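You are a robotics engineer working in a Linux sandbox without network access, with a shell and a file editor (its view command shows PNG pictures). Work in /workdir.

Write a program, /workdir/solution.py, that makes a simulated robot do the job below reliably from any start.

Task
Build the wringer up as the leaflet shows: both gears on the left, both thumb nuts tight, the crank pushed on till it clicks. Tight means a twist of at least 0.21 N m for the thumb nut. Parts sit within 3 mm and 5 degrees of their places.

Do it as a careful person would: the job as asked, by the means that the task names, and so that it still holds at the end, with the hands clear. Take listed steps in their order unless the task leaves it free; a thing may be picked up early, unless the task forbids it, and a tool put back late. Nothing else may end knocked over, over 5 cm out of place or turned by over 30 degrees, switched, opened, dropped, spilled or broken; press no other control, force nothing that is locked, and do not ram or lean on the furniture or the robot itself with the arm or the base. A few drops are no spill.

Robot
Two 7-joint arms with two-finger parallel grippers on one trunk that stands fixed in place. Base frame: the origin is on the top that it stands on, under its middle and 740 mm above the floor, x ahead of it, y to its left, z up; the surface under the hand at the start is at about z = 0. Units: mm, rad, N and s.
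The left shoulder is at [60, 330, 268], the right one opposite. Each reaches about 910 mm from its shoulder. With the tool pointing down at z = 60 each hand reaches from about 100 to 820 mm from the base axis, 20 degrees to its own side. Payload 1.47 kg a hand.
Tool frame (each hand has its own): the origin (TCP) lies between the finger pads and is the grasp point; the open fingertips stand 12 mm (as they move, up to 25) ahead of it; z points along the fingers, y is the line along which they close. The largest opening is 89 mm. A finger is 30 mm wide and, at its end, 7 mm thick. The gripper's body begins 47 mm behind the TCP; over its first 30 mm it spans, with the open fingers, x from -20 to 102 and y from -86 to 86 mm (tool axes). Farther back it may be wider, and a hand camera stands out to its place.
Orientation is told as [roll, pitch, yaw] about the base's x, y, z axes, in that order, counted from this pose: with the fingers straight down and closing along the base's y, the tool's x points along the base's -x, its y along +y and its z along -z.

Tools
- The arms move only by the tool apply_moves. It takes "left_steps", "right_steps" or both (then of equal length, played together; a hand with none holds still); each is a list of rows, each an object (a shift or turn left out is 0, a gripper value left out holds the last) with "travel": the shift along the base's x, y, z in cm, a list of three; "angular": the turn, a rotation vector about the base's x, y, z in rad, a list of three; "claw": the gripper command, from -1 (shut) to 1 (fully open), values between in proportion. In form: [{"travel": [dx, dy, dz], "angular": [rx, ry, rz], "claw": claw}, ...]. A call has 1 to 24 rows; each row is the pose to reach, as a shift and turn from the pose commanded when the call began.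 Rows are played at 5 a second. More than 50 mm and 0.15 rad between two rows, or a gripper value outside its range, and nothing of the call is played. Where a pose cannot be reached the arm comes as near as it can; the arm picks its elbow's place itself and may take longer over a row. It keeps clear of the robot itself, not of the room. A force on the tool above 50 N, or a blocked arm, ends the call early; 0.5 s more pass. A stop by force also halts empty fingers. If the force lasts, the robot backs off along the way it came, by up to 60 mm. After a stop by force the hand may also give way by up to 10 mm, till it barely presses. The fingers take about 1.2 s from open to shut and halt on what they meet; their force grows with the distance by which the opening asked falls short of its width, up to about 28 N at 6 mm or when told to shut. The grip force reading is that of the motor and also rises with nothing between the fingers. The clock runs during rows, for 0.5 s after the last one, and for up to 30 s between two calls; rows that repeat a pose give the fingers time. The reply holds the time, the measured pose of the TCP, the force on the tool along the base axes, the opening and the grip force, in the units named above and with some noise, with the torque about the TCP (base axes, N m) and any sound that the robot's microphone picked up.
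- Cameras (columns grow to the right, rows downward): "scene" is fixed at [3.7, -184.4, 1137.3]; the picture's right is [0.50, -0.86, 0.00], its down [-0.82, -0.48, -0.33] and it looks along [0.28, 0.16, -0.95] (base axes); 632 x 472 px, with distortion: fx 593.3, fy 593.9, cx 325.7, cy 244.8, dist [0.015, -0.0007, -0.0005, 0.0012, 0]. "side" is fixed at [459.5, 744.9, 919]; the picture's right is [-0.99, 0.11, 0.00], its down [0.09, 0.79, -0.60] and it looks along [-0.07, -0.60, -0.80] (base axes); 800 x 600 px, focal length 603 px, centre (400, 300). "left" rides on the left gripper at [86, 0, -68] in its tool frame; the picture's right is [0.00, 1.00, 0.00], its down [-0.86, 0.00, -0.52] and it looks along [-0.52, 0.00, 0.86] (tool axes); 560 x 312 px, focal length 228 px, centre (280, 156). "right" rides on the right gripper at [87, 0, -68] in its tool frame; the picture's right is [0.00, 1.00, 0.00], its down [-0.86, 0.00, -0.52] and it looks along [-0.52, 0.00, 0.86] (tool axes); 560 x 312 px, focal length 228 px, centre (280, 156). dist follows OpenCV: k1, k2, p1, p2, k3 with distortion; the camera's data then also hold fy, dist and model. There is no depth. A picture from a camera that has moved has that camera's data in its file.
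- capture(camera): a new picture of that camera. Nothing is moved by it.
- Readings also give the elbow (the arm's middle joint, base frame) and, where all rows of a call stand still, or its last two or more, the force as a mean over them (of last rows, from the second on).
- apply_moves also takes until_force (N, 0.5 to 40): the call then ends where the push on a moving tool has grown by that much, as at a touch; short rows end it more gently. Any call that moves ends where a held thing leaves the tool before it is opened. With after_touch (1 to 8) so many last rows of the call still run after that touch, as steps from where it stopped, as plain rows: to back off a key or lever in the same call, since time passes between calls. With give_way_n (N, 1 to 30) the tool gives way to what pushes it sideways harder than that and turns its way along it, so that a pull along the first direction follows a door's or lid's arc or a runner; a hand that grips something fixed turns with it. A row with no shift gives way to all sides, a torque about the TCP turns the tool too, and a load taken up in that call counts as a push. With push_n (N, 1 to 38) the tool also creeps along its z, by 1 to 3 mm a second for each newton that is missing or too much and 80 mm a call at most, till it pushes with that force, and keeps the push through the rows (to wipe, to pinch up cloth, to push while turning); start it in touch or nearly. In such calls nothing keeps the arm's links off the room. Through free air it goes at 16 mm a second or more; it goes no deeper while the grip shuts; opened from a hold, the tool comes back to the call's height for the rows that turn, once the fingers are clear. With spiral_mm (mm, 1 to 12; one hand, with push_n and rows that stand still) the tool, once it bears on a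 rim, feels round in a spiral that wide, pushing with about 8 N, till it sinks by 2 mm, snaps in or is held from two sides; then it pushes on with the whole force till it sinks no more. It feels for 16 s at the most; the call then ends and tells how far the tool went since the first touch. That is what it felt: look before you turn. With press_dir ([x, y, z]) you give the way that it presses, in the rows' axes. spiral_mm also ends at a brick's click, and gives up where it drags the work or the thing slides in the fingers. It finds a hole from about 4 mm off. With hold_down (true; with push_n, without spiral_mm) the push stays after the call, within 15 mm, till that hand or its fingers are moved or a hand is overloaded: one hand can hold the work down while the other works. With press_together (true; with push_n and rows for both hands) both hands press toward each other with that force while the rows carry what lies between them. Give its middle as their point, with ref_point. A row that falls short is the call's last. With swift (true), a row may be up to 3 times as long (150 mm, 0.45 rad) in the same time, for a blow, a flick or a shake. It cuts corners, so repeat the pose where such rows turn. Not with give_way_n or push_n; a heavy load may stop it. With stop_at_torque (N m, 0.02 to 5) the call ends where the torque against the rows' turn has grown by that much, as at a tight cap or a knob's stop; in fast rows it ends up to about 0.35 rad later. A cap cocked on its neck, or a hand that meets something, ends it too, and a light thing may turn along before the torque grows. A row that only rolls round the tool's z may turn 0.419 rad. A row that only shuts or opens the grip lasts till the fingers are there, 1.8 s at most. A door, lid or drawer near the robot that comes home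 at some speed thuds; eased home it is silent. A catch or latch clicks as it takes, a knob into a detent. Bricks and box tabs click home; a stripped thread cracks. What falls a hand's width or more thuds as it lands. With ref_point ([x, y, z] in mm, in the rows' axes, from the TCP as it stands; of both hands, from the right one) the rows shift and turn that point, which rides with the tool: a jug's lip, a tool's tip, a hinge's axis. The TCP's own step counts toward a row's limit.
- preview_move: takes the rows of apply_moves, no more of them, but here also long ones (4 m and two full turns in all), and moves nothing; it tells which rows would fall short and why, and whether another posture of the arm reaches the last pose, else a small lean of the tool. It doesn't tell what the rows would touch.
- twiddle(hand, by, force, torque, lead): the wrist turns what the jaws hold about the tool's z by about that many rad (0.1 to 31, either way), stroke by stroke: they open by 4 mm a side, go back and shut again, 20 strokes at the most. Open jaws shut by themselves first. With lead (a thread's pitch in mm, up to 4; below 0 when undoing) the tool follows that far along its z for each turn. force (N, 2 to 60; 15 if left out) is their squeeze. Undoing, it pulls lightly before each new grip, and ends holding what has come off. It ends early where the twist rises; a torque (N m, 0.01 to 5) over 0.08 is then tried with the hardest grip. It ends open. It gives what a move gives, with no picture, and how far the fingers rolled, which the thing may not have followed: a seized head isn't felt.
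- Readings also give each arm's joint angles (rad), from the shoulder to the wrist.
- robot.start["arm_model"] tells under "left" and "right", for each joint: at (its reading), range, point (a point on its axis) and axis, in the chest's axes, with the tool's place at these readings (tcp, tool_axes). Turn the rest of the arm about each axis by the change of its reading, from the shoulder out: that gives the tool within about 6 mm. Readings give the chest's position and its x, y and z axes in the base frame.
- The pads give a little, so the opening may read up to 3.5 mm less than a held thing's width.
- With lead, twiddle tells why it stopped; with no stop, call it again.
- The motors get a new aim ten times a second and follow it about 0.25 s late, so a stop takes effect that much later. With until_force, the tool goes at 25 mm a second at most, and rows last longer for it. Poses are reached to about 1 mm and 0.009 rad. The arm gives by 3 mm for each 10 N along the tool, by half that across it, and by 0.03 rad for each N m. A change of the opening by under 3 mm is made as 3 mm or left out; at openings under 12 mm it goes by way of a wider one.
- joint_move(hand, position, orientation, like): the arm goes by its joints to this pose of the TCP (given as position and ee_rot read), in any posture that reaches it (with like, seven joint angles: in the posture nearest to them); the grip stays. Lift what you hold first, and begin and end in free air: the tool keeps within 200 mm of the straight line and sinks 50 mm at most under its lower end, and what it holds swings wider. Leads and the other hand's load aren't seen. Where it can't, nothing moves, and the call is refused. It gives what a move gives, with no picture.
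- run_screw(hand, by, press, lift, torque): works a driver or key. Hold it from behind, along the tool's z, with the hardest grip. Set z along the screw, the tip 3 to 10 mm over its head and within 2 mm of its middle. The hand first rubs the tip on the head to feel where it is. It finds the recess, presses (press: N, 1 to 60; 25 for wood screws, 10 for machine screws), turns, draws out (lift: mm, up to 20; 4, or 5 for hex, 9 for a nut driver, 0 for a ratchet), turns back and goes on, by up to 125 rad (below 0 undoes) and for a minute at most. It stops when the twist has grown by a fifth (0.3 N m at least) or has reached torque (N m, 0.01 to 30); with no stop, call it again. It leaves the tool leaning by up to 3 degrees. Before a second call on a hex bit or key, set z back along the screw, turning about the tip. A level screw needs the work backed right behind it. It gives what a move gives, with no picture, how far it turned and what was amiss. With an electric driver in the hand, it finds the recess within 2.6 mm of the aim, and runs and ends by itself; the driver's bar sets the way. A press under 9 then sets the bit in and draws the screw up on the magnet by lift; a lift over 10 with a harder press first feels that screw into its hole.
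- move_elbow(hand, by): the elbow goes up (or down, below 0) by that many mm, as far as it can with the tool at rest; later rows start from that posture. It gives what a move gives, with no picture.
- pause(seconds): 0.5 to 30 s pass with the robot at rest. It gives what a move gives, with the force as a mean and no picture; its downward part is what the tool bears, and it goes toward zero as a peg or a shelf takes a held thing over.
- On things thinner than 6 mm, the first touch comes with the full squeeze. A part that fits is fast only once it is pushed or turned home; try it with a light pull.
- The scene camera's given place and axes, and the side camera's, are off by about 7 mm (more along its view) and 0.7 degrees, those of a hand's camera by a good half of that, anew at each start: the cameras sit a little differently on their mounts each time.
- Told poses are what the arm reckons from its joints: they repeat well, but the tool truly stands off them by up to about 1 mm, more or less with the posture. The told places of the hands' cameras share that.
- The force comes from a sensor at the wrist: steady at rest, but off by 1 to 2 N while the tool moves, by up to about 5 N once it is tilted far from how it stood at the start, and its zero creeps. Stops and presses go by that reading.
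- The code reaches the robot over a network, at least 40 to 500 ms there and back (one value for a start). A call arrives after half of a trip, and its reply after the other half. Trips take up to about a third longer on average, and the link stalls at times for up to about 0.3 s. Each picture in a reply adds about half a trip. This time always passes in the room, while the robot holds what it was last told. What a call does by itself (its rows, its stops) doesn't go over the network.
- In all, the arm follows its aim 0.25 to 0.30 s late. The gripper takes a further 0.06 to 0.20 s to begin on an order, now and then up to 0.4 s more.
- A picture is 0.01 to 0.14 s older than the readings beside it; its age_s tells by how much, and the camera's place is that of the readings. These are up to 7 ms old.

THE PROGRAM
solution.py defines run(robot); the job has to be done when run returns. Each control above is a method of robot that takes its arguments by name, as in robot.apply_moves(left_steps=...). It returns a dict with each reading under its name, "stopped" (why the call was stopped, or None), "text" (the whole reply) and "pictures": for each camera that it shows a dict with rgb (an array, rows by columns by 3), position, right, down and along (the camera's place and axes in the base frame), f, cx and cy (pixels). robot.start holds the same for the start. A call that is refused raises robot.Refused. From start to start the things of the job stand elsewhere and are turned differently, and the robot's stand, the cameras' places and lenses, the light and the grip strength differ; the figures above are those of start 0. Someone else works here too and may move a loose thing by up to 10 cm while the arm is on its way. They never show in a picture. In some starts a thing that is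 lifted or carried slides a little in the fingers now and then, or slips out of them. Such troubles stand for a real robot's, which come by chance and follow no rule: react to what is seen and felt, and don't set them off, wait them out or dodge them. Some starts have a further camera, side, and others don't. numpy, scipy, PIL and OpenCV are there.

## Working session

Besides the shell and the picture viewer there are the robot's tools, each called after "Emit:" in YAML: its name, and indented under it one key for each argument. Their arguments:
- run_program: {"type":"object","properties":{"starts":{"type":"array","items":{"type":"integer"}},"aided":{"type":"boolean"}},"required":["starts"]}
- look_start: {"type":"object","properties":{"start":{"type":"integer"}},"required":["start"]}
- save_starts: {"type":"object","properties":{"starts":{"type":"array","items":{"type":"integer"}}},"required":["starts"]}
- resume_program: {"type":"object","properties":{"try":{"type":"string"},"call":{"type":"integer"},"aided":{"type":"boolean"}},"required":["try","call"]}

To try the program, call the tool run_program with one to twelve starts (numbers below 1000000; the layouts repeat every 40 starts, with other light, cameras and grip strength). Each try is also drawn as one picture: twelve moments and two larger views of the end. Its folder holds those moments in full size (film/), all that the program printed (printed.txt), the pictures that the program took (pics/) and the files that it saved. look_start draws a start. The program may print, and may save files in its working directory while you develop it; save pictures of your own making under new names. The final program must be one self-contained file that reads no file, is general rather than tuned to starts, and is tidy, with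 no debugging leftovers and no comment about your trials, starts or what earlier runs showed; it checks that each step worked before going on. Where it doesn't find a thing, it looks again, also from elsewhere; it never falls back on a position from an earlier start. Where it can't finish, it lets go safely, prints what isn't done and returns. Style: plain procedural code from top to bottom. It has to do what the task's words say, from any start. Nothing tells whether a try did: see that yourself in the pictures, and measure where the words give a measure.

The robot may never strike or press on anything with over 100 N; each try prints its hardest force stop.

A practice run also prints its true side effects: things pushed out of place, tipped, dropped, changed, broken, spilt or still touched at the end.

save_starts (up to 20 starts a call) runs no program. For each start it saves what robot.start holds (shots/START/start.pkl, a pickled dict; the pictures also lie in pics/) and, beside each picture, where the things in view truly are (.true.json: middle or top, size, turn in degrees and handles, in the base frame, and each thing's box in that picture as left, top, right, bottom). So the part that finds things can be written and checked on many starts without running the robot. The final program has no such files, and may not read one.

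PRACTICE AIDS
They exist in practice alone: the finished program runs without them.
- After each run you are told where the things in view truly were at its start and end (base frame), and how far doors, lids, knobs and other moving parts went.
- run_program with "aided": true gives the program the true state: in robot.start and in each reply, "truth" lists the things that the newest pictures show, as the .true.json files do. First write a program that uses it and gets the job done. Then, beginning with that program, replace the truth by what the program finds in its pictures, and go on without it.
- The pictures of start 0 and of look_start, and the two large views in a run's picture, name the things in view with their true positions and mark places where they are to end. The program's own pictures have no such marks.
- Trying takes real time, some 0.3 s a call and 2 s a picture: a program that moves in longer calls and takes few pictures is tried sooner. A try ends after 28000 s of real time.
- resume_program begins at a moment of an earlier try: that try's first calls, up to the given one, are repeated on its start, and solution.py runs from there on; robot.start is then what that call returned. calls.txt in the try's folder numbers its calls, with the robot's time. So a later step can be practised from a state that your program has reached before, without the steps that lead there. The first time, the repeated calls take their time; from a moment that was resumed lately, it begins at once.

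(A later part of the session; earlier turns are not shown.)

```bash
cd /workdir && cat src/45_map.py
```

```text
# ---------------------------------------------------------------- the map of the table

RAISED = range(12, 180, 13)


def new_part(kind, place=None):
    return Record(kind=kind, shape=kind.shape, pose=place, hand=None, sure=False, fitted=False, support=0)


def is_large(kind):
    return np.max(kind.shape.high - kind.shape.low) > 60


def heading_of(matrix):
    return np.degrees(np.arctan2(-matrix[0, 1], matrix[1, 1]))


def tall_things(without=None):
    return [thing for thing in obstacles(without) if carry(thing.pose, corners(thing.shape))[:, 2].max() > 27]


def map_cells(height):
    xs, ys = np.arange(0, 800, MAP_CELL), world.frame.pose[1, 3] + np.arange(-WORK_SPAN, WORK_SPAN, MAP_CELL)
    return np.stack(np.broadcast_arrays(xs[:, None], ys, float(height)), 2)


def overhead(views, height, level=0, tint=None):
    """The mean of the views as seen from straight above, sharp at a height over a level.

    It leaves out the known things, and all that is not seen against the table.
    """
    points, total, weights, count = map_cells(level + height), 0, 1e-9, 0
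    for view in views:
        pixels, depth = project(view, points)
        behind = (on_level(view, pixels.reshape(-1, 2), 0).reshape(points.shape) - points[0, 0]) / MAP_CELL
        weight = warp(open_ground(view, obstacles(), level, tint), pixels) * warp(world.table, behind[..., 1::-1])
        weight = (weight * (depth > 50) * (300 / np.maximum(depth, 100)) ** 2)[..., None]
        total = total + weight * warp(cv2.cvtColor(view.hsv, cv2.COLOR_HSV2RGB), pixels)
        weights, count = weights + weight, count + (weight[..., 0] > 0.01)
    return Record(known=count > bool(level), likeness={}, glare=0,
                  hsv=cv2.cvtColor(np.float32(total / weights), cv2.COLOR_RGB2HSV))


def map_top(views):
    """Notes which cells of the map lie on the table."""
    world.table = np.ones(map_cells(0).shape[:2], bool)
    plan, brush = overhead(views, 0), np.ones((5, 5), np.uint8)
    grey = cv2.erode(np.uint8(plan.known & (plan.hsv[..., 1] < 0.3)), brush)
    outline = max(cv2.findContours(grey, cv2.RETR_EXTERNAL, cv2.CHAIN_APPROX_SIMPLE)[0], key=cv2.contourArea)
    top = np.int32(cv2.boxPoints(cv2.minAreaRect(outline)).round())
    world.table = cv2.erode(cv2.fillConvexPoly(0 * grey, top, 1), brush) > 0


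def map_hazards():
    """Notes over which cells a dropped part may fall off the table, or end where the fingers can't get at it."""
    cells = map_cells(0)
    over_pan = (np.abs(carry(invert(world.frame.pose), cells))[..., :2] < (70, 95)).all(2)
    at_leaflet = distance(LEAFLET_STAND, carry(invert(world.leaflet.pose), cells.reshape(-1, 3))) < 25
    hazards = ~world.table | over_pan | at_leaflet.reshape(over_pan.shape) | (from_columns(cells) < 100)
    world.hazards = cv2.GaussianBlur(np.float32(hazards), (0, 0), 25 / MAP_CELL)


def patch_scores(views, kind, level):
    """For each cell of the map, how much it looks like the middle of a patch of a kind's colour and size."""
    points = carry(rested(kind, kind.rests[0], 0 if level else kind.rack), hulls(kind.shape)[kind.shape.tint == kind.tint])
    extent, large = np.ptp(points, axis=(0, 1))[:2], is_large(kind)
    plan = overhead(views, points[..., 2].mean() if large else 10, level, kind.tint)
    bright = brightness(plan, kind.tint)
    if kind.tint in (WHITE, CREAM):
        bright = np.clip(bright - np.median(bright[plan.known]), -0.2, 1)
    bright, extent = np.float32(bright * plan.known), extent if large else np.minimum(extent, 20)
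    scores = []
    for angle in range(0, 180, 6 if large else 180):
        core, whole = (cv2.fillConvexPoly(np.zeros((121, 121), np.float32), np.int32(
            cv2.boxPoints(((60, 60), extent / MAP_CELL + rim, angle)).round()), 1) for rim in (0, 9))
        scores.append(cv2.filter2D(bright, -1, core / core.sum() - 0.7 * (whole - core) / (whole - core).sum()))
    bearers = [world.frame] + world.racks + [part for part in world.parts if part.sure]
    borne = not level or room(map_cells(level), 0.45 * extent.max() + 18, bearers) < 0
    return np.max(scores, 0) * borne


def leads(views, kind, levels):
    """Places on these levels where a part of a kind may lie, the likeliest first."""
    scores, cells, places = np.array([patch_scores(views, kind, level) for level in levels]), map_cells(0), []
    while len(places) < 12 and scores.max() > 0.08:
        index, *cell = np.unravel_index(scores.argmax(), scores.shape)
        places.append(cells[tuple(cell)] + levels[index] * Z)
        scores[:, np.linalg.norm(cells - cells[tuple(cell)], axis=2) < (40 if is_large(kind) else 26)] = 0
    return places


def showing(views, thing, most=4):
    """The nearest views in which a good part of the thing is in sight."""
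    points = carry(thing.pose, balls(thing.shape)[:, :3])
    shares = [in_sight(view, points, tall_things(thing)).mean() for view in views]
    ranges = [apart(view.camera, thing.pose) / max(share, 0.01) for view, share in zip(views, shares)]
    return [views[index] for index in np.argsort(ranges)[:most] if shares[index] > 0.3]


def examine(views, part, reaches=(5, 3, 2), spread=None):
    """Fits a part to the views that show it; without a spread in its own axes, it keeps its height and tilt."""
    views, part.support = showing(views, part), 0
    if views:
        pivot = pose(middle(part), part.pose[:3, :3])
        if spread is None:
            pivot = pose(middle(part)) @ turn(Z, heading_of(part.pose))
            spread = leeway((6, 6, 2), (0.7, 2, 4)) if part.kind is BOARD else leeway((6, 6, 0.4), (0.5, 0.5, 10))
        result = fit(views, part, spread, reaches, pivot, others=tall_things(part), view_spread=(0.6, 0.08))
        part.pose, part.support = result.pose, result.support
        part.pose = shift(z=max(-lowest(part), 0)) @ part.pose


def guesses(views, place, kinds):
    """Parts of these kinds, lying in any way near a place, fitted to the views; the best first."""
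    sightings, level = [], place[2]
    for view, kind in itertools.product(views, kinds):
        free, slide = open_ground(view, obstacles(), level, kind.tint), 38 if is_large(kind) else 22
        centre = pose(kind.shape.centre[kind.shape.tint == kind.tint].mean(0))
        for down, height in itertools.product(kind.rests, {level or kind.rack, level}):
            angles = np.arange(0, max(kind.turns, 1) if down @ Z < -0.99 else 360, 10)
            score, found = detect(view, kind, free, place, rested(kind, down, height), angles, slide)
            sightings.append((score, new_part(kind, found)))
            if kind.turns == 360:
                about = pose((found @ centre)[:3, 3])
                sightings.append((score, new_part(kind, about @ HALF_TURNS[1] @ invert(about) @ found)))
    parts = [part for _, part in sorted(sightings, key=lambda sighting: -sighting[0])[:6 * len(views)]]
    for part in parts:
        examine(views, part)
    return sorted(parts, key=lambda part: -part.support - 0.04 * part.pose[2, 2])


def from_things(part, things):
    """The gap between a part and the nearest of these things."""
    rows = balls(part.shape)
    return min((distance(thing.shape, carry(invert(thing.pose) @ part.pose, rows[:, :3])) - rows[:, 3]).min()
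               for thing in things)


def propped(views, part, tries):
    """The part at any height and tilt, as where it leans on something, that suits the views best."""
    size = part.shape.high - part.shape.low
    spread = np.concatenate([np.full(3, 8), np.minimum(22 / np.sqrt(size @ size - size ** 2), 0.4)])
    if part.kind.twins is ROLLS:
        spread[4] = 1e-3
    for share in np.linspace(1, 0.3, tries):
        about = pose(middle(part), part.pose[:3, :3])
        stray = nudge(about, share * spread * world.dice.normal(size=6)) @ invert(about)
        trial = new_part(part.kind, stray @ part.pose)
        examine(views, trial, (8, 5, 3, 2), spread)
        if (trial.support > part.support and from_things(trial, tall_things()) > -3
                and (from_things(trial, obstacles() + world.racks) < 4 or trial.support > part.support + 0.25)):
            part = trial
    return part


def identify(views, place, kinds, fallen):
    """The part that suits the views best near a place; a fallen one need not lie flat."""
    parts = guesses(views, place, kinds)
    if not fallen or len(views) < 2 or parts[0].support > 0.88:
        return parts[0]
    best = propped(views, max((propped(views, part, 10) for part in parts[:4]), key=lambda part: part.support), 30)
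    return best if best.support > max(parts[0].support + 0.06, 0.72) else parts[0]


def unfitted(kind):
    return [part for part in world.parts if part.kind is kind and not part.fitted]


def missing(kinds):
    return [part for part in world.parts if part.kind in kinds and not part.sure]


def claim(found):
    """Enters a sighting in the map, with the rack that it lies on."""
    for part in missing([found.kind])[:1]:
        first_sight = part.pose is None
        part.pose, part.support, part.sure = found.pose, found.support, True
        if part.kind.turns == 180 and part.pose[1, 1] < 0:
            part.pose = part.pose @ HALF_TURNS[1]
        level = pose(part.pose[:3, 3]) @ turn(Z, heading_of(part.pose))
        if first_sight and part.kind.rack and carry(part.pose, corners(part.shape))[:, 2].min() > 7:
            world.racks.append(Record(shape=CRADLE if part.kind in (DRIVEN, TOP) else RACK, pose=level))


def look_closely(place, kinds):
    """Looks at a place, from up to three sides, till it is clear what lies there; gives the views."""
    views, fallen = [], any(part.pose is not None for part in missing(kinds))
    for enough in (np.inf if fallen else 0.86, 0.74, 0.62):
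        more = view_from(plan_look(place + 10 * Z, 280 if is_large(kinds[0]) else 200, 25, views))
        if not more:
            break
        views += more
        found = identify(views, place, kinds, fallen)
        if any(np.linalg.norm(middle(found) - middle(part)) < 14 for part in world.parts if part.sure):
            break
        if found.support > enough:
            claim(found)
        if not 0.25 + 0.1 * len(views) - 0.15 * fallen < found.support <= enough:
            break
    return views


def follow_leads(views, levels=(0,)):
    fresh = []
    for kinds in FAMILIES:
        if views and missing(kinds):
            for place in leads(views, kinds[0], levels)[:len(missing(kinds)) + 2]:
                if missing(kinds) and room(place[None] + 12 * Z, 0, [part for part in world.parts if part.sure]) > 4:
                    fresh += look_closely(place, kinds)
    return fresh


def survey(centre, scatter):
    """Views of the whole table from high above."""
    views = []
    for hand in HANDS:
        side = np.sign(world.arms[hand].shoulder[1])
        for x, y in ((190, 560), (470, 500), (470, 170), (200, 130)):
            target = np.array([x, centre + side * y, 0]) + world.dice.uniform(-1, 1, 3) * [scatter, scatter, 0]
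            views += view_from(sorted(aims(hand, target, ((450, 85), (520, 70))), key=effort))
        park(hand)
    return views


def calibrate(views):
    """Looks at the frame from very different sides, to learn how the cameras sit on the hands."""
    for hand in HANDS:
        plans = aims(hand, middle(world.frame), ((290, 55), (300, 85), (380, 45), (480, 35)))
        chosen = sorted(plans, key=effort)[:1]
        while len(chosen) < min(5, len(plans)):
            chosen.append(max(plans, key=lambda plan: min(
                np.linalg.norm(difference(plan.path[0], other.path[0])[1]) for other in chosen) - 0.5 * plan.cost))
        views += [view for plan in chosen for view in view_from([plan])]
        park(hand)
    result = fit(views, world.frame, leeway((5, 5, 0.6), (0.05, 0.05, 2)), (6, 4, 3, 2, 2), others=[world.leaflet],
                 view_spread=(0.5, 0.08), mount_spread=((3, 3, 6), 0.4))
    world.frame.pose, world.mounts = result.pose, result.mounts
    for view in views:
        view.camera = view.told @ world.mounts[view.hand]


def map_table():
    """Finds the frame, the leaflet and the parts. What lies beyond them is kept clear of, unseen."""
    world.unknown = [Record(shape=solid([box(220, 1200, -1500, 1500, 0, 270, DARK)]), pose=np.eye(4))]
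    for hand in HANDS:
        park(hand)
    views = []
    for scatter in (0, 80, 120):
        views += survey(0, scatter)
        frame = search_upright(views, FRAME, np.arange(150, 650, 10), np.arange(-600, 600, 10))
        x, y = frame.pose[:2, 3]
        leaflet = search_upright(views, LEAFLET, x + np.arange(100, 500, 10), y + np.arange(-300, 300, 10))
        if min(frame.support, leaflet.support) > 0.4:
            break
    else:
        raise Setback("the frame and its leaflet were not found")
    world.frame = Record(shape=FRAME.shape, pose=frame.pose)
    world.leaflet = Record(shape=LEAFLET_STAND, pose=leaflet.pose)
    world.unknown = [Record(shape=solid([box(220, 1200, side * WORK_SPAN, side * 2000, 0, 270, DARK)]), pose=shift(y=y))
                     for side in BOTH]
    world.fixtures += [world.frame, world.leaflet]
    calibrate(views)
    map_top(views)
    map_hazards()
    world.unknown = [zone for zone, rim in zip(world.unknown, (-8, 8)) if world.table[:, rim].any()]
    world.parts = [new_part(kind) for kind in KINDS for _ in range(kind.count)]
    follow_leads(follow_leads(views))


def look_around(thing, sides):
    views = []
    for _ in range(sides):
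        views += view_from(plan_look(middle(thing) * [1, 1, 0] + 30 * Z, 360, 110, views))
    return views


def find_again(part):
    """Looks for a part where it was last known to be, and then all over the table and on the frame."""
    for sides, scatter in ((1, 0), (3, 0), (3, 40), (4, 80), (4, 120))[0 if part.pose is not None else 2:]:
        views = survey(np.clip(world.frame.pose[1, 3], -200, 200), scatter) if scatter else []
        views += look_around(world.frame if scatter else part, sides)
        for levels in ((0,), RAISED)[:sides]:
            follow_leads(views, levels)
            if part.sure:
                return
    raise Loss(f"the {part.kind.name} was not found")
```

```bash
cd /workdir && cat src/50_hold.py
```

```text
# ---------------------------------------------------------------- taking and putting down

# The tool's lean in degrees, how far the fingertips' lower corner then stands behind what they pinch, and a price.
LEANS = ((0, 15.5, 0), (20, 8.6, 0), (35, 3.4, 0), (50, -1.7, 0), (65, -6.9, 0),
         (12, 22, 1.5), (27, 15, 1.5), (42, 6, 1.5), (52, 3, 1.5), (62, 0.5, 1.5))


def chance_leans(count=50):
    """Rows like those of LEANS, drawn from all that still have the pads over what they pinch."""
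    leans = world.dice.uniform(1, 68, count)
    farthest_back = np.minimum(31 * np.cos(np.radians(leans)) - 4, 7.5 / np.tan(np.radians(leans)))
    return np.column_stack([leans, world.dice.uniform(4 - leans / 6, farthest_back), np.zeros(count)])


def ways_down(tool):
    """The paths by which the tool may come to a grasp: aslant, from high above, or along its fingers."""
    up, back = unit(Z - tool[2, 1] * tool[:3, 1]), -tool[:3, 2]
    in_frame = (np.abs(carry(invert(world.frame.pose), tool[:3, 3])) < FRAME.shape.high)[:2].all()
    slanted = [(up + back) / (up + back)[2] * height + 15 * up for height in (70, 25, 0)]
    plumb = [(height + 15) * Z for height in (*np.arange(max(230 - tool[2, 3], 70), 30, -45), 25, 0)]
    endwise = [back * length + 2 * Z for length in ((90, 65, 40, 15) if in_frame else (130, 100, 70, 40, 15))]
    return [[pose(offset) @ tool for offset in (*way, 0 * Z)] for way in (slanted, plumb, endwise)[int(in_frame):]]


def path_to(plan, tool):
    """The path of a plan, moved so that it ends at this pose."""
    return [pose(stop[:3, 3] - plan.path[-1][:3, 3]) @ tool for stop in plan.path]


def leaning(plan):
    return 0.04 * np.degrees(np.arccos(min(-plan.path[-1][2, 2], 1)))


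def reaches(hand, hold, part, lies):
    """The plans that bring the open hand round a part, for each of the poses in which it might lie."""
    things, plans = obstacles(part) + world.racks + world.unknown, []
    for lie in lies:
        for spare, gap, price in ((16, 5, 0), (11, 1.5, 1), (8, 0, 3), (6, -1.5, 8)):
            rows, tool = hand_balls(hold.width + spare), lie @ hold.pose
            paths = ways_down(tool) if hand_fits([tool], rows, things, gap) else []
            paths.sort(key=lambda path: -min(column_gap(path, rows).min(), COLUMN_GAP))
            path = next((path for path in paths if hand_fits(path, rows, things, gap)), None)
            plan = path and posture(hand, path, rows, things, gap)
            if plan:
                plan.cost += price + leaning(plan) / 2 + (path is not paths[0])
                plans.append(Record(**vars(plan), hold=hold, opening=hold.width + spare, lie=lie))
                break
    return plans


def fittings(hand, hold, step):
    """The plans that bring a part, so held, to its place in the wringer."""
    things, plans = obstacles(*unfitted(step.kind)) + world.unknown, []
    for twin in step.kind.twins:
        path = [tool_at(step, twin, invert(hold.pose), stop) for stop in step.stops]
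        plan = posture(hand, path, hand_balls(hold.width + 7), things, 0, spare=1.2 if step.kind is NUT else 0)
        if plan:
            plans.append(Record(**vars(plan) | {"cost": plan.cost + leaning(plan)}, twin=twin))
    return plans


def tool_at(step, twin, grip, stop):
    """Where the tool is when the part in it is so many mm short of its release."""
    return world.frame.pose @ pose(step.way * stop) @ step.release @ twin @ invert(grip)


def best_pair(firsts, seconds):
    """The cost of the two plans that go best together, and those plans; or None."""
    pairs = [(first.cost + second.cost + 0.25 * np.abs(first.track[0] - second.track[0]).max(), first, second)
             for first in firsts for second in seconds]
    return min(pairs, key=lambda pair: pair[0], default=None)


def plan_transfer(part, lie, offers):
    """The best way to take a part that lies so and to fit it with the same grip, or None."""
    if lie[:3, :3] @ part.kind.ready @ -Z < 0.96:
        return None
    lies = [lie @ twin for twin in part.kind.twins]
    pairs = [best_pair(reaches(hand, hold, part, lies), plans) for hand, hold, plans in offers]
    return min(filter(None, pairs), key=lambda pair: pair[0], default=None)


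def is_handy(pair, offers):
    """Whether such a way is not much more awkward than the fitting itself has to be."""
    return pair is not None and pair[0] < min(plan.cost for *_, plans in offers for plan in plans) + 7


def go_in(plan):
    """Moves to the start of a plan whose path leads in among things, and notes the way out."""
    go(plan)
    world.way_out[plan.hand] = plan.path


def come_out(hand):
    """Leaves by the way that the hand came in."""
    path, world.way_out[hand] = world.way_out[hand], None
    if path:
        way = unit(path[0][:3, 3] - path[-1][:3, 3])
        left = (path[0][:3, 3] - tool_of(hand)[:3, 3]) @ way
        if left > 30:
            glide(hand, pose(18 * unit(path[-2][:3, 3] - path[-1][:3, 3])) @ world.commanded[hand], 8, guard=25)
        if left > 3:
            glide(hand, pose(way * ((path[0][:3, 3] - tool_of(hand)[:3, 3]) @ way)) @ world.commanded[hand], 14)


def lies_still(hand, part, reaches, least, within):
    """Fits a part to a new picture; tells whether it is within so many mm of its old place, or else hidden."""
    views, expected = showing(snap(hand), part), part.pose
    examine(views, part, reaches)
    if views and (part.support < least or apart(part.pose, expected) > within):
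        part.pose = expected
        return False
    return True


def come_down(part, plan):
    """Brings the open fingers round a part, looking twice on the way; gives the tool pose that was aimed at."""
    hand, mapped = plan.hand, part.pose
    if lies_still(hand, part, (8, 5, 3, 2), 0.45, 8):
        plan.lie, seen = part.pose @ invert(mapped) @ plan.lie, part.pose
        path = path_to(plan, plan.lie @ plan.hold.pose)
        if glide(hand, path[-3], 10, guard=7) and lies_still(hand, part, (4, 3, 2), 0.3, 4):
            part.pose = seen
            if all(glide(hand, stop, 10, guard=7) for stop in path[-2:]):
                return path[-1]
            if apart(tool_of(hand), path[-1]) < 3:
                glide(hand, shift(z=0.7) @ tool_of(hand))
                return path[-1]
    world.misses.append(plan)
    if "out of reach" in world.reading["text"]:
        raise Setback(f"the {hand} hand does not reach the {part.kind.name}")
    part.sure = False
    raise Setback(f"the {part.kind.name} does not lie as it was seen")


def shut_on(part, hand, width):
    """Shuts a hand on a part of this width; tells whether it is held."""
    set_opening(hand, 0)
    if not width - 4.5 < opening_of(hand) < width + 3:
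        return False
    world.load[hand], part.hand, part.width = part, hand, opening_of(hand)
    return True


def pick_up(part, plan):
    hand = plan.hand
    set_opening(hand, plan.opening)
    go_in(plan)
    tool = come_down(part, plan)
    if not shut_on(part, hand, plan.hold.width):
        part.sure = False
        world.misses.append(plan)
        set_opening(hand, plan.opening)
        raise Setback(f"the {part.kind.name} was not caught")
    part.taken = part.grip = shift(z=(tool - tool_of(hand))[:3, 3] @ tool[:3, 2]) @ invert(plan.hold.pose)
    part.home = plan
    come_out(hand)


def put_down(part, plan):
    hand = part.hand
    go_in(plan)
    path = path_to(plan, plan.lie @ invert(part.grip))
    if glide(hand, path[-2], 10, guard=6):
        glide(hand, shift(z=-3) @ path[-1], 3, guard=3)
    if not world.reading["stopped"] and apart(tool_of(hand), path[-1]) > 6:
        world.misses.append(plan)
        raise Setback(f"the {hand} hand does not reach down with the {part.kind.name}")
    let_go(part, sure=False)
    set_opening(hand, plan.opening)
    come_out(hand)
    look_closely(middle(part) * [1, 1, 0], [part.kind])


def loose_holds(kind, lie, resting, leans=LEANS):
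    """Ways to take a part that lies so, only to put it down resting so.

    Where the fingertips come down on the table first, a small part is let go that little way above it.
    """
    lying = Record(shape=kind.shape, pose=lie)
    ground = 0 if is_large(kind) else max(lowest(lying), 0)
    for (lean, behind, price), way, twin, (centre, closing, width) in itertools.product(
            leans, BOTH, kind.twins[:6] if kind.turns == 0 else [np.eye(4)], kind.pinches):
        centre, closing = carry(lie @ twin, np.array(centre)), (lie @ twin)[:3, :3] @ closing
        if abs(closing[2]) < (0.6 if is_large(kind) else 0.3) and (lean or way > 0):
            level, angle = unit(closing * [1, 1, 0]), np.radians(lean)
            back = np.cross(level, Z) * way
            along = -np.cos(angle) * Z - np.sin(angle) * back
            corner = centre * [1, 1, 0] + back * behind + Z * max(centre[2] - 10, ground + 2)
            tips = corner - 15.5 * (np.cos(angle) * back - np.sin(angle) * Z)
            for side in BOTH if kind.turns or (tips - centre) @ along > -1 else ():
                tool = grasp(tips, side * level, along, width).pose
                lifts = [lift for lift in ((0,) if is_large(kind) else (0, 3, 5, 7, 9, 11))
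                         if hand_fits([shift(z=lift) @ resting @ invert(lie) @ tool], hand_balls(width + 8), [], 0)]
                if lifts and hand_fits([tool], hand_balls(width + 11), [lying], -0.5):
                    yield Record(pose=invert(lie) @ tool, width=width, lift=lifts[0],
                                 price=price + lifts[0] / 2 + np.linalg.norm(centre - middle(lying)) / 40)


def free_lies(part, resting):
    """Poses on the open table, near the part and the frame, for a part that rests so."""
    inner = cv2.erode(np.uint8(world.table), np.ones((41, 41), np.uint8), borderValue=0) > 0
    spots = map_cells(0)[::14, ::14][inner[::14, ::14]]
    things, rows = obstacles(part) + world.racks + world.unknown, balls(part.shape)
    spots = spots[(room(spots + 30 * Z, 0, things, 45) > 0) & (spots[:, 0] > 150) & (from_columns(spots) > 190)]
    order = np.linalg.norm(spots - middle(part), axis=1) + np.linalg.norm(spots - middle(world.frame), axis=1)
    for spot, angle in itertools.product(spots[np.argsort(order)[:40]], range(0, 360, 45)):
        lie = pose(spot) @ turn(Z, angle) @ resting
        if room(carry(shift(z=0.6) @ lie, rows[:, :3]), rows[:, 3], things, 25).min() > 0:
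            yield lie


def takes(part, holds, lie):
    """Plans to take a part that lies so, by these holds and either hand."""
    return (plan for hold in holds for hand in HANDS for plan in reaches(hand, hold, part, [lie]))


def plan_put(part, resting, serves, leans=LEANS):
    """The plans to take a part by the easiest hold and to put it down, resting so, where that serves; or None."""
    ends = [part.pose] + [part.pose @ shift(z=part.shape.high[2]) @ turn(X, 180)] * (part.kind.turns == 0)
    picks = sorted((pick for lie in ends for pick in takes(part, loose_holds(part.kind, lie, resting, leans), lie)),
                   key=lambda pick: pick.cost + pick.hold.price)[:12]
    lies, useless = list(free_lies(part, resting)) if picks else [], set()
    for pick, index in itertools.product(picks, range(len(lies))):
        puts = [] if index in useless else reaches(pick.hand, pick.hold, part, [shift(z=pick.hold.lift) @ lies[index]])
        if puts and puts[0].cost < pick.cost + 8:
            if serves(lies[index]):
                return pick, puts[0]
            useless.add(index)
    return None


def plan_relay(part, offers):
    """The plans to put a part down ready for fitting, or else so that it can be turned so next; or None."""
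    kind, lying, ready = part.kind, -part.pose[2, :3], rested(part.kind, part.kind.ready)
    upright = lying @ kind.ready > 0.8
    resting = rested(kind, lying) if upright else ready
    plans = plan_put(part, resting,
                     lambda lie: is_handy(plan_transfer(part, lie @ invert(resting) @ ready, offers), offers))
    for down in sorted(kind.rests, key=lambda down: -down @ lying):
        onward = [] if plans or down @ kind.ready > 0.8 else list(loose_holds(kind, rested(kind, down), ready))
        if onward:
            plans = plan_put(part, rested(kind, down), lambda lie: len(list(takes(part, onward, lie))) > len(onward) / 3)
    return plans


def plan_rescue(part):
    """The plans to take a part out of a tight spot in any way at all and to put it in the open; or None."""
    for leans in (LEANS, chance_leans(), chance_leans()):
        plans = plan_put(part, rested(part.kind, -part.pose[2, :3]), lambda lie: apart(lie, part.pose) > 80, leans)
        if plans:
            return plans
        if part.kind.turns == 0:
            part.pose = part.pose @ turn(Z, world.dice.uniform(0, 30))
    return None


def relay(part, plans):
    """Takes a part and puts it down again by a pair of plans; tells whether there were any."""
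    if plans:
        pick_up(part, plans[0])
        put_down(part, plans[1])
    return plans is not None


def presses(part):
    """Ways to set the shut fingertips, or their lowest edge, just over the top of a part."""
    points = carry(part.pose, hulls(part.shape).reshape(-1, 3))
    top = pose(points[points[:, 2] > points[:, 2].max() - 1.5].mean(0) + 4 * Z)
    for lean, roll, heading in itertools.product((0, 25, 45, 58, 70, 80), (0, 90, 270, 180), range(0, 360, 20)):
        tips = top @ turn(Z, heading) @ turn(Y, lean) @ pose(rotation=FINGERS_DOWN) @ turn(Z, roll)
        tool = tips @ shift(*np.sign(tips[2, :2].round(3)) * (15.5, 7.5), -fingertip(0))
        if lean or not roll:
            yield Record(pose=invert(part.pose) @ tool, width=0)


def slides(part):
    """The poses to which a part can slide along the ground, those with most room to take it first."""
    things, ends = obstacles(part) + world.racks + world.unknown, []
    holds = list(loose_holds(part.kind, part.pose, rested(part.kind, -part.pose[2, :3])))
    touching = min(from_things(part, things), 0) - 1
    for heading, length in itertools.product(range(0, 360, 30), (20, 40, 70)):
        lies = [pose(turn(Z, heading)[:3, 0] * far) @ part.pose for far in range(10, length + 1, 10)]
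        if all(from_things(new_part(part.kind, lie), things) > touching for lie in lies):
            hands = [([lies[-1] @ hold.pose], hand_balls(hold.width + 14)) for hold in holds]
            free = sum(column_gap(*hand)[0] > 5 and hand_fits(*hand, things, 1) for hand in hands)
            ends.append((length / 40 - free, lies[-1]))
    return [lie for _, lie in sorted(ends, key=lambda end: end[0])]


def drag(part):
    """Draws a part that can't be taken into more room, under the shut fingertips; tells whether it could."""
    plans = sorted(itertools.islice(takes(part, presses(part), part.pose), 14), key=lambda plan: plan.cost)
    for lie, plan in itertools.product(slides(part)[:8] if plans else [], plans):
        if reaches(plan.hand, plan.hold, part, [lie]):
            hand, travel = plan.hand, (lie - part.pose)[:3, 3]
            set_opening(hand, 0)
            go_in(plan)
            glide(hand, shift(z=-14) @ come_down(part, plan), 2, guard=4)
            glide(hand, shift(z=-1.5) @ world.commanded[hand])
            glide(hand, pose(travel) @ world.commanded[hand], 4, guard=18)
            glide(hand, shift(z=5) @ tool_of(hand))
            part.pose, part.sure = lie, False
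            come_out(hand)
            return True
    return False
```

```bash
cd /workdir && cat src/60_fit.py src/70_run.py; cat dev.py
```

```text
# ---------------------------------------------------------------- fitting parts to the wringer

GRIP_LEEWAY = leeway((3, 0.5, 3), (0.7, 5, 0.7))
WATCHES = [*itertools.product((165, 220, 300, 420), (12, 30, 50)), (240, 72), (300, 72), (420, 72)]
END_PLAY = 2.5
PITCH = 1.25
SLIPS = [shift(), shift(z=5), shift(x=5), shift(x=-5), turn(Y, 9), turn(Y, -9)]
SEARCH = [(0, 0), (0, 0), (1.5, 0), (-1.5, 0), (0.7, 1.3), (-0.7, -1.3), (-0.7, 1.3), (0.7, -1.3), (3.2, 0), (-3.2, 0)]


def near_frame(without):
    return [part for part in world.parts if part.fitted and part is not without] + [world.leaflet]


def fit_to_frame(views, part, guess, spread, reaches, pivot=None):
    """Fits a part from a guess on, with the frame as the measure of where the cameras are."""
    guessed = Record(shape=part.shape, pose=guess, hand=part.hand)
    return fit(views, guessed, spread, reaches, pivot, [world.frame], near_frame(part), (0.7, 0.1), (0.3, 0.03))


def measure_grip(part, hands):
    """Measures how the part sits in the fingers, as seen against the frame.

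    Between the pads it can only have slid and turned; of a stubby part, the pictures tell little about the turn.
    """
    views, tool, slid = snap(*hands), tool_of(part.hand), part.grip @ invert(part.taken)
    stubby = np.max(part.shape.high - part.shape.low) < 40
    turned = turn(Y, np.degrees(np.arctan2(slid[0, 2], slid[2, 2])) * (0.5 if stubby else 1))
    loose = GRIP_LEEWAY * np.repeat([1, 0.2 if stubby else 1], 3)

    def attempt(slip, spread, reaches):
        guess = tool @ slip @ shift(slid[0, 3], 0, slid[2, 3]) @ turned @ part.taken
        return fit_to_frame(views, part, guess, spread, reaches, tool)

    best = attempt(shift(), loose * [0.3, 1, 0.3, 1, 0.3, 1], (3, 3, 2))
    for slip in SLIPS[:1 if best.support > 0.8 else 4 if stubby else 6]:
        slipped = attempt(slip, loose, (7, 4, 3, 2))
        if slipped.support > max(best.support + 0.05, 0.45):
            best = slipped
    part.pose, part.grip, part.support = best.pose, invert(tool) @ best.pose, best.support


def information(view, part, pivot):
    edges = visible_edges(view, part, [world.frame, *near_frame(part)])
    rows = twist_rows(edges, pivot)
    return rows.T * (edges.weight * edges.contour * np.where(edges.tint == STEEL, 0.3, 1)) @ rows


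def post_watcher(part, plan):
    """Brings the other hand's camera to where it adds most to what the holding hand's camera sees."""
    hand = part.hand
    company = claimed(hand, np.vstack([plan.track, joints_of(hand)]), hand_balls(part.width + 20, part))
    levers = np.array([np.hstack([np.eye(3), np.cross(corner, np.eye(3))])
                       for corner in carry(part.grip, corners(part.shape))])
    held = {stop: Record(shape=part.shape, pose=plan.path[stop] @ part.grip) for stop in (0, 2)}
    plans = aims(OTHER[hand], middle(held[2]), WATCHES, company)
    costs = 0.1 * np.array([effort(watch) for watch in plans])
    for stop, weight in ((0, 0.15), (2, 0.5)):
        tool, holding = plan.path[stop], (hand, plan.track[stop])
        known = np.diag(GRIP_LEEWAY ** -2) + 0.3 * information(outlook(hand, holding), held[stop], tool)
        for index, watch in enumerate(plans):
            view = outlook(watch.hand, holding, (watch.hand, watch.track[0]))
            doubt = np.linalg.inv(known + information(view, held[stop], tool))
            costs[index] += weight * np.log(np.einsum("nij,jk,nik->", levers, doubt, levers))
    return go_to_any([plans[index] for index in np.argsort(costs)]) + [hand]


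def line_up(part, step, twin, hands, stop, within):
    """Measures and corrects till the part stands in line at a stop, within so many mm."""
    for _ in range(3):
        measure_grip(part, hands)
        if part.support < 0.25 and is_large(part.kind):
            raise Setback(f"the {step.name} is not seen in the fingers")
        if not hand_fits([tool_at(step, twin, part.grip, 0)], hand_balls(part.width), obstacles(), -4):
            raise Setback(f"the {step.name} has slid too far in the fingers")
        target = tool_at(step, twin, part.grip, stop)
        glide(part.hand, target, 4, guard=8)
        if farthest(part.shape, target @ part.grip, part.pose) < within:
            return


def draw_back(part, step, twin, stop):
    """Takes a held part straight back to a stop."""
    way = world.frame.pose[:3, :3] @ step.way
    left = (tool_at(step, twin, part.grip, stop) - tool_of(part.hand))[:3, 3] @ way
    glide(part.hand, pose(way * left) @ world.commanded[part.hand], 8, guard=25)


def approach(part, step, twin, hands):
    """Takes a held part from clear of the frame to just before its entry."""
    for _ in range(3):
        line_up(part, step, twin, hands, step.stops[0], 8)
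        if glide(part.hand, tool_at(step, twin, part.grip, step.stops[2]), 10, guard=8):
            return
        draw_back(part, step, twin, step.stops[0])
    raise Setback(f"the {step.name} touched before its entry")


def insert(part, step, twin, hands):
    """Takes a held part from before its entry to its release, under a force guard."""
    hand, axes = part.hand, world.frame.pose[:3, :3]
    way = axes @ step.way
    for along, across in SEARCH:
        line_up(part, step, twin, hands, step.stops[2], 2.5)
        offset = tool_of(hand)[:3, :2] @ [along, across]
        offset = pose(offset - offset @ way * way)
        if along or across:
            glide(hand, offset @ tool_at(step, twin, part.grip, step.stops[2]), 4, guard=8)
        glide(hand, offset @ tool_at(step, twin, part.grip, -0.3 * step.push), 5, guard=step.push or 8)
        if (tool_of(hand) - tool_at(step, twin, part.grip, 0))[:3, 3] @ way < step.short:
            if step.aside:
                glide(hand, pose(axes @ X * step.aside) @ world.commanded[hand], 1)
            return
        draw_back(part, step, twin, step.stops[2])
    raise Setback(f"the {step.name} did not go in")


def clicked():
    return "snap" in world.sounds or "click" in world.sounds


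def shove(hand, travel, guard):
    """Pushes against a thing, and then eases off where the hand stands."""
    target = pose(travel) @ world.commanded[hand]
    glide(hand, target, 1.5, guard=guard)
    if not world.reading["stopped"]:
        world.commanded[hand] = target
        glide(hand, tool_of(hand))
    world.commanded[hand] = tool_of(hand)


def press_hub(part, way, guard):
    """Lets go of the crank, presses on its hub with the shut fingertips and takes hold of it again."""
    hand, width, held = part.hand, part.width, world.commanded[part.hand]
    let_go(part, sure=True)
    set_opening(hand, width + 12)
    glide(hand, pose(40 * way) @ held, 10, guard=10)
    set_opening(hand, 0)
    edge = min(carry(held, np.array([(15.5, 0, fingertip(0)), (-15.5, 0, fingertip(0))])), key=lambda end: end @ way)
    touching = pose(carry(part.pose, -23 * Y) - edge) @ held
    glide(hand, pose(8 * way) @ touching, 6, guard=10)
    shove(hand, -32 * way, guard)
    glide(hand, pose(40 * way) @ held, 10)
    set_opening(hand, width + 12)
    glide(hand, held, 6, guard=8)
    if not shut_on(part, hand, width):
        part.sure = False
        raise Setback("the crank came off again")


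def push_on(part, step, hands):
    """Pushes the crank on till it clicks."""
    way = world.frame.pose[:3, :3] @ step.way
    shove(part.hand, -24 * way, 30)
    for guard in (38, None, None):
        if not clicked():
            measure_grip(part, hands)
            press_hub(part, way, guard)
    if not clicked():
        raise Setback("the crank did not click")


def crank_offset(part, seat, hands):
    """How far the crank is seen to stand inward of its seat, and by how many degrees it has swung."""
    views, spread = snap(*hands), leeway((0.7, 3, 0.7), (0.5, 6, 0.5))
    results = [fit_to_frame(views, part, seat @ turn(Y, swing), spread, (7, 4, 3, 2), seat)
               for swing in range(-42, 43, 14)]
    travel, spin = difference(np.eye(4), invert(seat) @ max(results, key=lambda result: result.support).pose)
    return np.clip(travel[1], -END_PLAY, END_PLAY), np.degrees(spin[1])


def hang_crank(part, step, hand, hands):
    """Turns the crank to and fro, which sets the pressure blocks upright, till it hangs straight amid its play."""
    seat = world.frame.pose @ step.seat
    held, inward, swing = invert(seat) @ world.commanded[hand], END_PLAY, 0
    for _ in range(4):
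        glide(hand, seat @ held, 6, guard=8)
        set_opening(hand, 0)
        held = shift(y=-inward) @ held
        for angle in (-26, -swing):
            glide(hand, seat @ turn(Y, angle) @ held, 1, guard=20)
        set_opening(hand, part.width + 12)
        glide(hand, seat @ shift(y=-70) @ held, 10, guard=15)
        inward, swing = crank_offset(part, seat, hands)
        if abs(inward) < 1.3 and abs(swing) < 2:
            return


def centre_on_nut(hand, step, height):
    """Sets the open jaws squarely round a nut that stands so high over its seat."""
    if opening_of(hand) < 38:
        set_opening(hand, 42)
    tool = world.commanded[hand]
    upright = pose(tool[:3, 3], squared_up([tool[:3, 0] * [1, 1, 0], tool[:3, 1] * [1, 1, 0], -Z]))
    off = (world.frame.pose @ step.seat @ shift(z=height) @ NUT.grasps[0].pose - tool)[:3, 3]
    glide(hand, pose(off - np.clip(off, -0.6, 0.6)) @ upright, 4, guard=8)


def tighten(hand, step):
    """Runs a nut down its stud; tells whether it took the torque. One that binds early is backed off first."""
    turned, misses = 0, 0
    for torque in (0.3, 0.3, 0.3, 0.3, 0.3, 0.26, 0.26, 0.23):
        centre_on_nut(hand, step, max(9 - turned * PITCH / (2 * np.pi), 2))
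        reply = act("twiddle", hand=hand, by=20.0, lead=PITCH, torque=torque)
        turned, stopped = turned + reply["fingers rolled"], reply["stopped"] or ""
        if "twist" in stopped and turned > 20:
            return True
        if "twist" in stopped:
            act("twiddle", hand=hand, by=-3.0, lead=-PITCH)
        misses += "nothing" in stopped
        if misses > 1 or turned > 100:
            break
    return False


def inspect(part, step, hands):
    """Raises a setback if a part that was let go is seen off its seat, or is missed there and found elsewhere."""
    views, seat = snap(*hands), world.frame.pose @ step.seat
    for looks_left in (2, 1, 0):
        results = [fit_to_frame(views, part, pose(step.way * lift) @ seat, leeway(2, 3), (4, 3, 2))
                   for lift in (0, 5, 10)]
        best = max(results, key=lambda result: result.support + 0.08 * (result is results[0]))
        part.pose, part.support, part.seen = seat, best.support, best.pose
        if best.support > 0.4 and farthest(part.shape, best.pose, seat) < (9 if part.kind is CRANK else 4.5):
            return
        if looks_left:
            views += view_from(plan_look(middle(part), 240, 5, views))
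    part.fitted, part.sure = False, best.support > 0.55
    if part.sure:
        part.pose = best.pose
    else:
        with contextlib.suppress(Setback):
            find_again(part)
    if part.sure and (best.support > 0.55 or np.linalg.norm(middle(part) - middle(Record(shape=part.shape, pose=seat))) > 4):
        raise Setback(f"the {step.name} is not in its place")
    part.pose, part.fitted, part.sure = seat, True, True


def fetch(step):
    """Takes up a part for a step, so that it can be fitted; gives it and the plan for fitting it."""
    spares = unfitted(step.kind)
    offers = [(hand, hold, plans) for hand in HANDS for hold in step.kind.grasps
              if (plans := fittings(hand, hold, step))]
    for relays_left in (3, 2, 1, 0) if offers else ():
        for part in spares:
            if not part.sure:
                find_again(part)
        choices = [(*pair, part) for part in spares if (pair := plan_transfer(part, part.pose, offers))]
        best = min(choices, key=lambda choice: choice[0], default=None)
        if relays_left and not is_handy(best, offers):
            if any(relay(part, plan_relay(part, offers)) for part in spares):
                continue
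            if best is None and any(relay(part, plan_rescue(part)) or drag(part) for part in spares):
                continue
        if best is None:
            break
        _, pick, plan, part = best
        pick_up(part, pick)
        return part, plan
    places = [middle(part) for part in spares if part.sure]
    for part in world.parts:
        if part.sure and not part.fitted and any(np.linalg.norm(middle(part) - place) < 150 for place in places):
            part.sure = False
    raise Setback(f"no way was found to bring the {step.name} to its place")


def do_step(step):
    part, plan = fetch(step)
    hand, width = part.hand, part.width
    go_in(plan)
    hands = post_watcher(part, plan)
    approach(part, step, plan.twin, hands)
    world.sounds = ""
    insert(part, step, plan.twin, hands)
    if step.kind is CRANK:
        push_on(part, step, hands)
    let_go(part, sure=True)
    part.fitted = True
    if step.kind is CRANK:
        hang_crank(part, step, hand, hands)
    tight = step.kind is not NUT or tighten(hand, step)
    set_opening(hand, width + 8)
    come_out(hand)
    inspect(part, step, hands)
    if not tight:
        print(f"The {step.name} did not take its torque.")




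# ---------------------------------------------------------------- the job

def free_hands():
    """Draws the hands back and puts what they hold where it was taken from."""
    for hand in HANDS * 2:
        with contextlib.suppress(Setback):
            come_out(hand)
            if world.load[hand]:
                put_down(world.load[hand], world.load[hand].home)


def complete(step):
    patience = 16
    while patience > 0:
        try:
            return do_step(step)
        except Setback as trouble:
            print(f"{step.name}: {trouble}")
            patience -= 8 if isinstance(trouble, Loss) else 1
            free_hands()
            if any(world.load.values()):
                break
    raise Setback(f"the {step.name} could not be fitted")


def retire(hand):
    """Sets down what a hand still holds, below where it is, and parks the arm."""
    with contextlib.suppress(Setback):
        part = world.load[hand]
        if part:
            above = world.commanded[hand]
            glide(hand, shift(z=-above[2, 3]) @ above, 10, guard=4)
            let_go(part, sure=False)
            set_opening(hand, part.width + 10)
            glide(hand, above, 10, guard=15)
    with contextlib.suppress(Setback):
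        park(hand)


def run(robot):
    wake_up(robot)
    steps = list(STEPS)
    try:
        map_table()
        while steps:
            complete(steps[0])
            steps.pop(0)
    except Setback as trouble:
        print(f"Giving up: {trouble}. Not done: {', '.join(step.name for step in steps)}.")
    for hand in HANDS:
        retire(hand)


# ======== development only
import pickle, time, traceback, base64, zlib, io, sys
RESUME = None
_log = open('log.txt', 'w'); _shots = []; _n = [0]
np.set_printoptions(suppress=True, precision=1, linewidth=200)
def say(*a):
    _log.write(f"[{_n[0]} {world.reading['time']:.0f}] " + ' '.join(str(x) for x in a) + '\n'); _log.flush()
def rv(m): return np.r_[m[:3, 3], np.degrees(Rotation.from_matrix(m[:3, :3]).as_rotvec())]
class Spy:
    def __init__(s, r): s.r, s.start, s.Refused = r, r.start, r.Refused
    def __getattr__(s, name):
        def call(**k):
            try: r = getattr(s.r, name)(**k)
            except s.r.Refused as e:
                say('REFUSED', name, k.get('hand'), str(e)[:300])
                if name == 'joint_move':
                    h = k['hand']; g = pose(k['position'], Rotation.from_euler('xyz', k['orientation']).as_matrix() @ FINGERS_DOWN); tr, sp = difference(tool_of(h), g)
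                    say('   from', joints_of(h).round(2).tolist(), 'to', np.round(k['like'], 2).tolist(), 'other', joints_of(OTHER[h]).round(2).tolist(), rv(g))
                    try: say('   preview', s.r.preview_move(**{h + '_steps': [{'travel': (tr / 10).tolist(), 'angular': sp.tolist()}]})['text'][:600].replace('\n', ' / ')); _n[0] += 1
                    except s.r.Refused as e2: say('   preview refused', str(e2)[:200])
                raise
            _n[0] += 1
            if name == 'capture':
                h = k['camera']; _shots.append((_n[0], h, {**r['pictures'][h], 'rgb': cv2.imencode('.png', r['pictures'][h]['rgb'])[1]}, {a: b for a, b in world.reading.items() if a not in ('pictures', 'text')}, r.get('truth')))
            else:
                extra = [l for l in r['text'].split('\n') if not l.startswith(('time:', 'left_', 'right_', 'chest', 'left joints allow', 'right joints allow', 'head pan', 'hardest press', 'stops so far'))]
                if r['stopped'] or extra:
                    h = k.get('hand') or ('left' if 'left_steps' in k else 'right')
                    say('  ', name, h, r[h + '_position'], r[h + '_ft_force'], r[h + '_gripper_width'], '|', ' / '.join(extra)[:400] or r['stopped'])
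            return r
        return call
class _P(pickle.Pickler):
    def persistent_id(s, o):
        for i, k in enumerate(KINDS + [FRAME]):
            if o is k: return ('k', i)
            if o is k.shape: return ('s', i)
class _U(pickle.Unpickler):
    def persistent_load(s, p): k = (KINDS + [FRAME])[p[1]]; return k if p[0] == 'k' else k.shape
def _state():
    f = io.BytesIO(); _P(f).dump({k: v for k, v in vars(world).items() if k not in ('robot', 'reading')}); return zlib.compress(f.getvalue())
def _restore(b): vars(world).update(_U(io.BytesIO(zlib.decompress(b))).load())
_marks = []
def _err(p):
    c = [t for s in _shots[-2:] if s[0] >= _n[0] - 1 for t in s[4] or [] if t['name'].startswith(p.kind.name)]
    if not c: return ''
    m = middle(p); t = min(c, key=lambda t: np.linalg.norm(t['centre'] - m))
    return f"ERR {m - t['centre']} yaw {t['yaw']} tilt {t.get('tilt')}"
def _wrap(name, after, before=None):
    f = globals()[name]
    def g(*a, **k):
        t = time.process_time(); m = before(*a, **k) if before else None
        if name in ('measure_grip', 'inspect', 'pick_up', 'look_closely', 'find_again'): _marks.append((name, _n[0], _state()))
        r = f(*a, **k); x = after(r, m, *a, **k)
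        if x is not None: say(name, x, f'cpu {time.process_time() - t:.1f}')
        return r
    globals()[name] = g
def _step_start(step):
    say('=====', step.name); open(f'ck_{STEPS.index(step):02d}_{_n[0]}.bin', 'wb').write(_state())
_wrap('do_step', lambda r, m, s: 'ok', _step_start)
_wrap('identify', lambda r, m, v, p, k, f: f'{len(v)} views at {p}: {r.kind.name} {r.support:.2f} {middle(r)} up {r.pose[2, :3]}')
_wrap('calibrate', lambda r, m, v: f"{rv(world.frame.pose)} {rv(world.mounts['left'])} {rv(world.mounts['right'])}")
_wrap('pick_up', lambda r, m, p, plan: f'{p.kind.name} {plan.hand} sup {p.support:.2f} moved {(p.pose - m)[:3, 3]} width {p.width} cost {plan.cost:.1f} lean {np.degrees(np.arccos(-plan.path[0][2, 2])):.0f}', lambda p, plan: p.pose)
_wrap('put_down', lambda r, m, p, plan: f'{p.kind.name} at {plan.path[-1][:3, 3]}')
_wrap('measure_grip', lambda r, m, p, h: f'{len(h)} sup {p.support:.2f} change {rv(invert(m) @ p.grip)} at {rv(invert(world.frame.pose) @ p.pose)} {_err(p)}', lambda p, h: p.grip)
_wrap('post_watcher', lambda r, m, p, plan: f'{r} cam {(outlook(r[0]).camera[:3, 3] - middle(p)).round()}')
_wrap('inspect', lambda r, m, p, s, h: f'{rv(invert(p.pose) @ p.seen)} sup {p.support:.2f} {_err(p)}')
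_wrap('insert', lambda r, m, p, s, *a: f'at {rv(invert(world.frame.pose) @ tool_of(p.hand) @ p.grip)} F {world.reading[p.hand + "_ft_force"]}')
_wrap('plan_relay', lambda r, m, *a: r is not None)
_wrap('drag', lambda r, m, p: f'{r} {p.kind.name} from {m} to {middle(p)}', lambda p: middle(p))
_wrap('plan_rescue', lambda r, m, *a: r is not None)
_wrap('route', lambda r, m, *a: 'none' if len(r) == 0 else None)
_wrap('examine', lambda r, m, v, p, *a: f'{p.support:.2f} {(p.pose - m)[:3, 3]}' if a and a[0] == (4, 3, 2) else None, lambda v, p, *a: p.pose)
_wrap('find_again', lambda r, m, p: p.kind.name)
_print = print
def print(*a): say('PRINT', *a); _print(*a)
_run = run
def run(robot):
    global wake_up, map_table
    t = time.time(); world.reading = robot.start
    if RESUME:
        def wake_up(r):
            _restore(base64.b64decode(RESUME[2])); world.robot = r; _n[0] = RESUME[1]; del STEPS[:RESUME[0]]
            world.reading = r.pause(seconds=0.5); world.commanded = {h: tool_of(h) for h in HANDS}
            for p in world.parts: p.shape = p.kind.shape
            map_hazards()
            if not hasattr(world, 'trail'): world.trail = dict.fromkeys(HANDS, [])
            for a in world.arms.values(): a.limits[:, 4] = -WRIST_ROLL, WRIST_ROLL
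            world.parking = {h: plan_parking(h) for h in HANDS}
        def map_table(): pass
    try: _run(Spy(robot))
    except BaseException: say(traceback.format_exc()); _print(traceback.format_exc()[-600:])
    say('END real', round(time.time() - t), 'cpu', round(time.process_time()))
    pickle.dump((_shots, _marks), open('shots.pkl', 'wb'))
_wrap('tighten', lambda r, m, h, s: r)
_wrap('centre_on_nut', lambda r, m, h, s, z: f'{z:.1f} moved {(tool_of(h) - m)[:3, 3]}', lambda h, s, z: tool_of(h))
def _tilts(tag):
    snap(*HANDS)
    th = {(t['name'], tuple(t['centre'])): t for s in _shots[-2:] for t in s[4] or []}
    f = np.round(world.frame.pose[:3, 3], -1)
    say('TILTS', tag, [(n.split()[-2 if 'roller' in n or 'crank' in n else -1][:6], (np.array(c) - f).astype(int).tolist(), t.get('tilt')) for (n, c), t in sorted(th.items()) if n.startswith(('pressure', 'driven', 'top roller', 'crank'))])
_wrap('crank_offset', lambda r, m, *a: np.round(r, 1))
def _final():
    for k in range(2):
        target = carry(world.frame.pose, np.array([0, (110, -110)[k], 148.]))
        h = HANDS[k]; plans = [p for reach in (150, 190) for dip in (5, 15, 30) for roll in (0, 180) for hd in (0, 15, -15) if (p := aim(h, camera_pose(target, reach, (-90, 90)[k] + hd, dip, roll)))]
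        view_from(plans); _tilts('end ' + h); park(h)
_retire = retire
def retire(hand):
    _retire(hand)
    if hand == 'right' and world.parts and all(p.fitted and p.sure for p in world.parts): _final()
```

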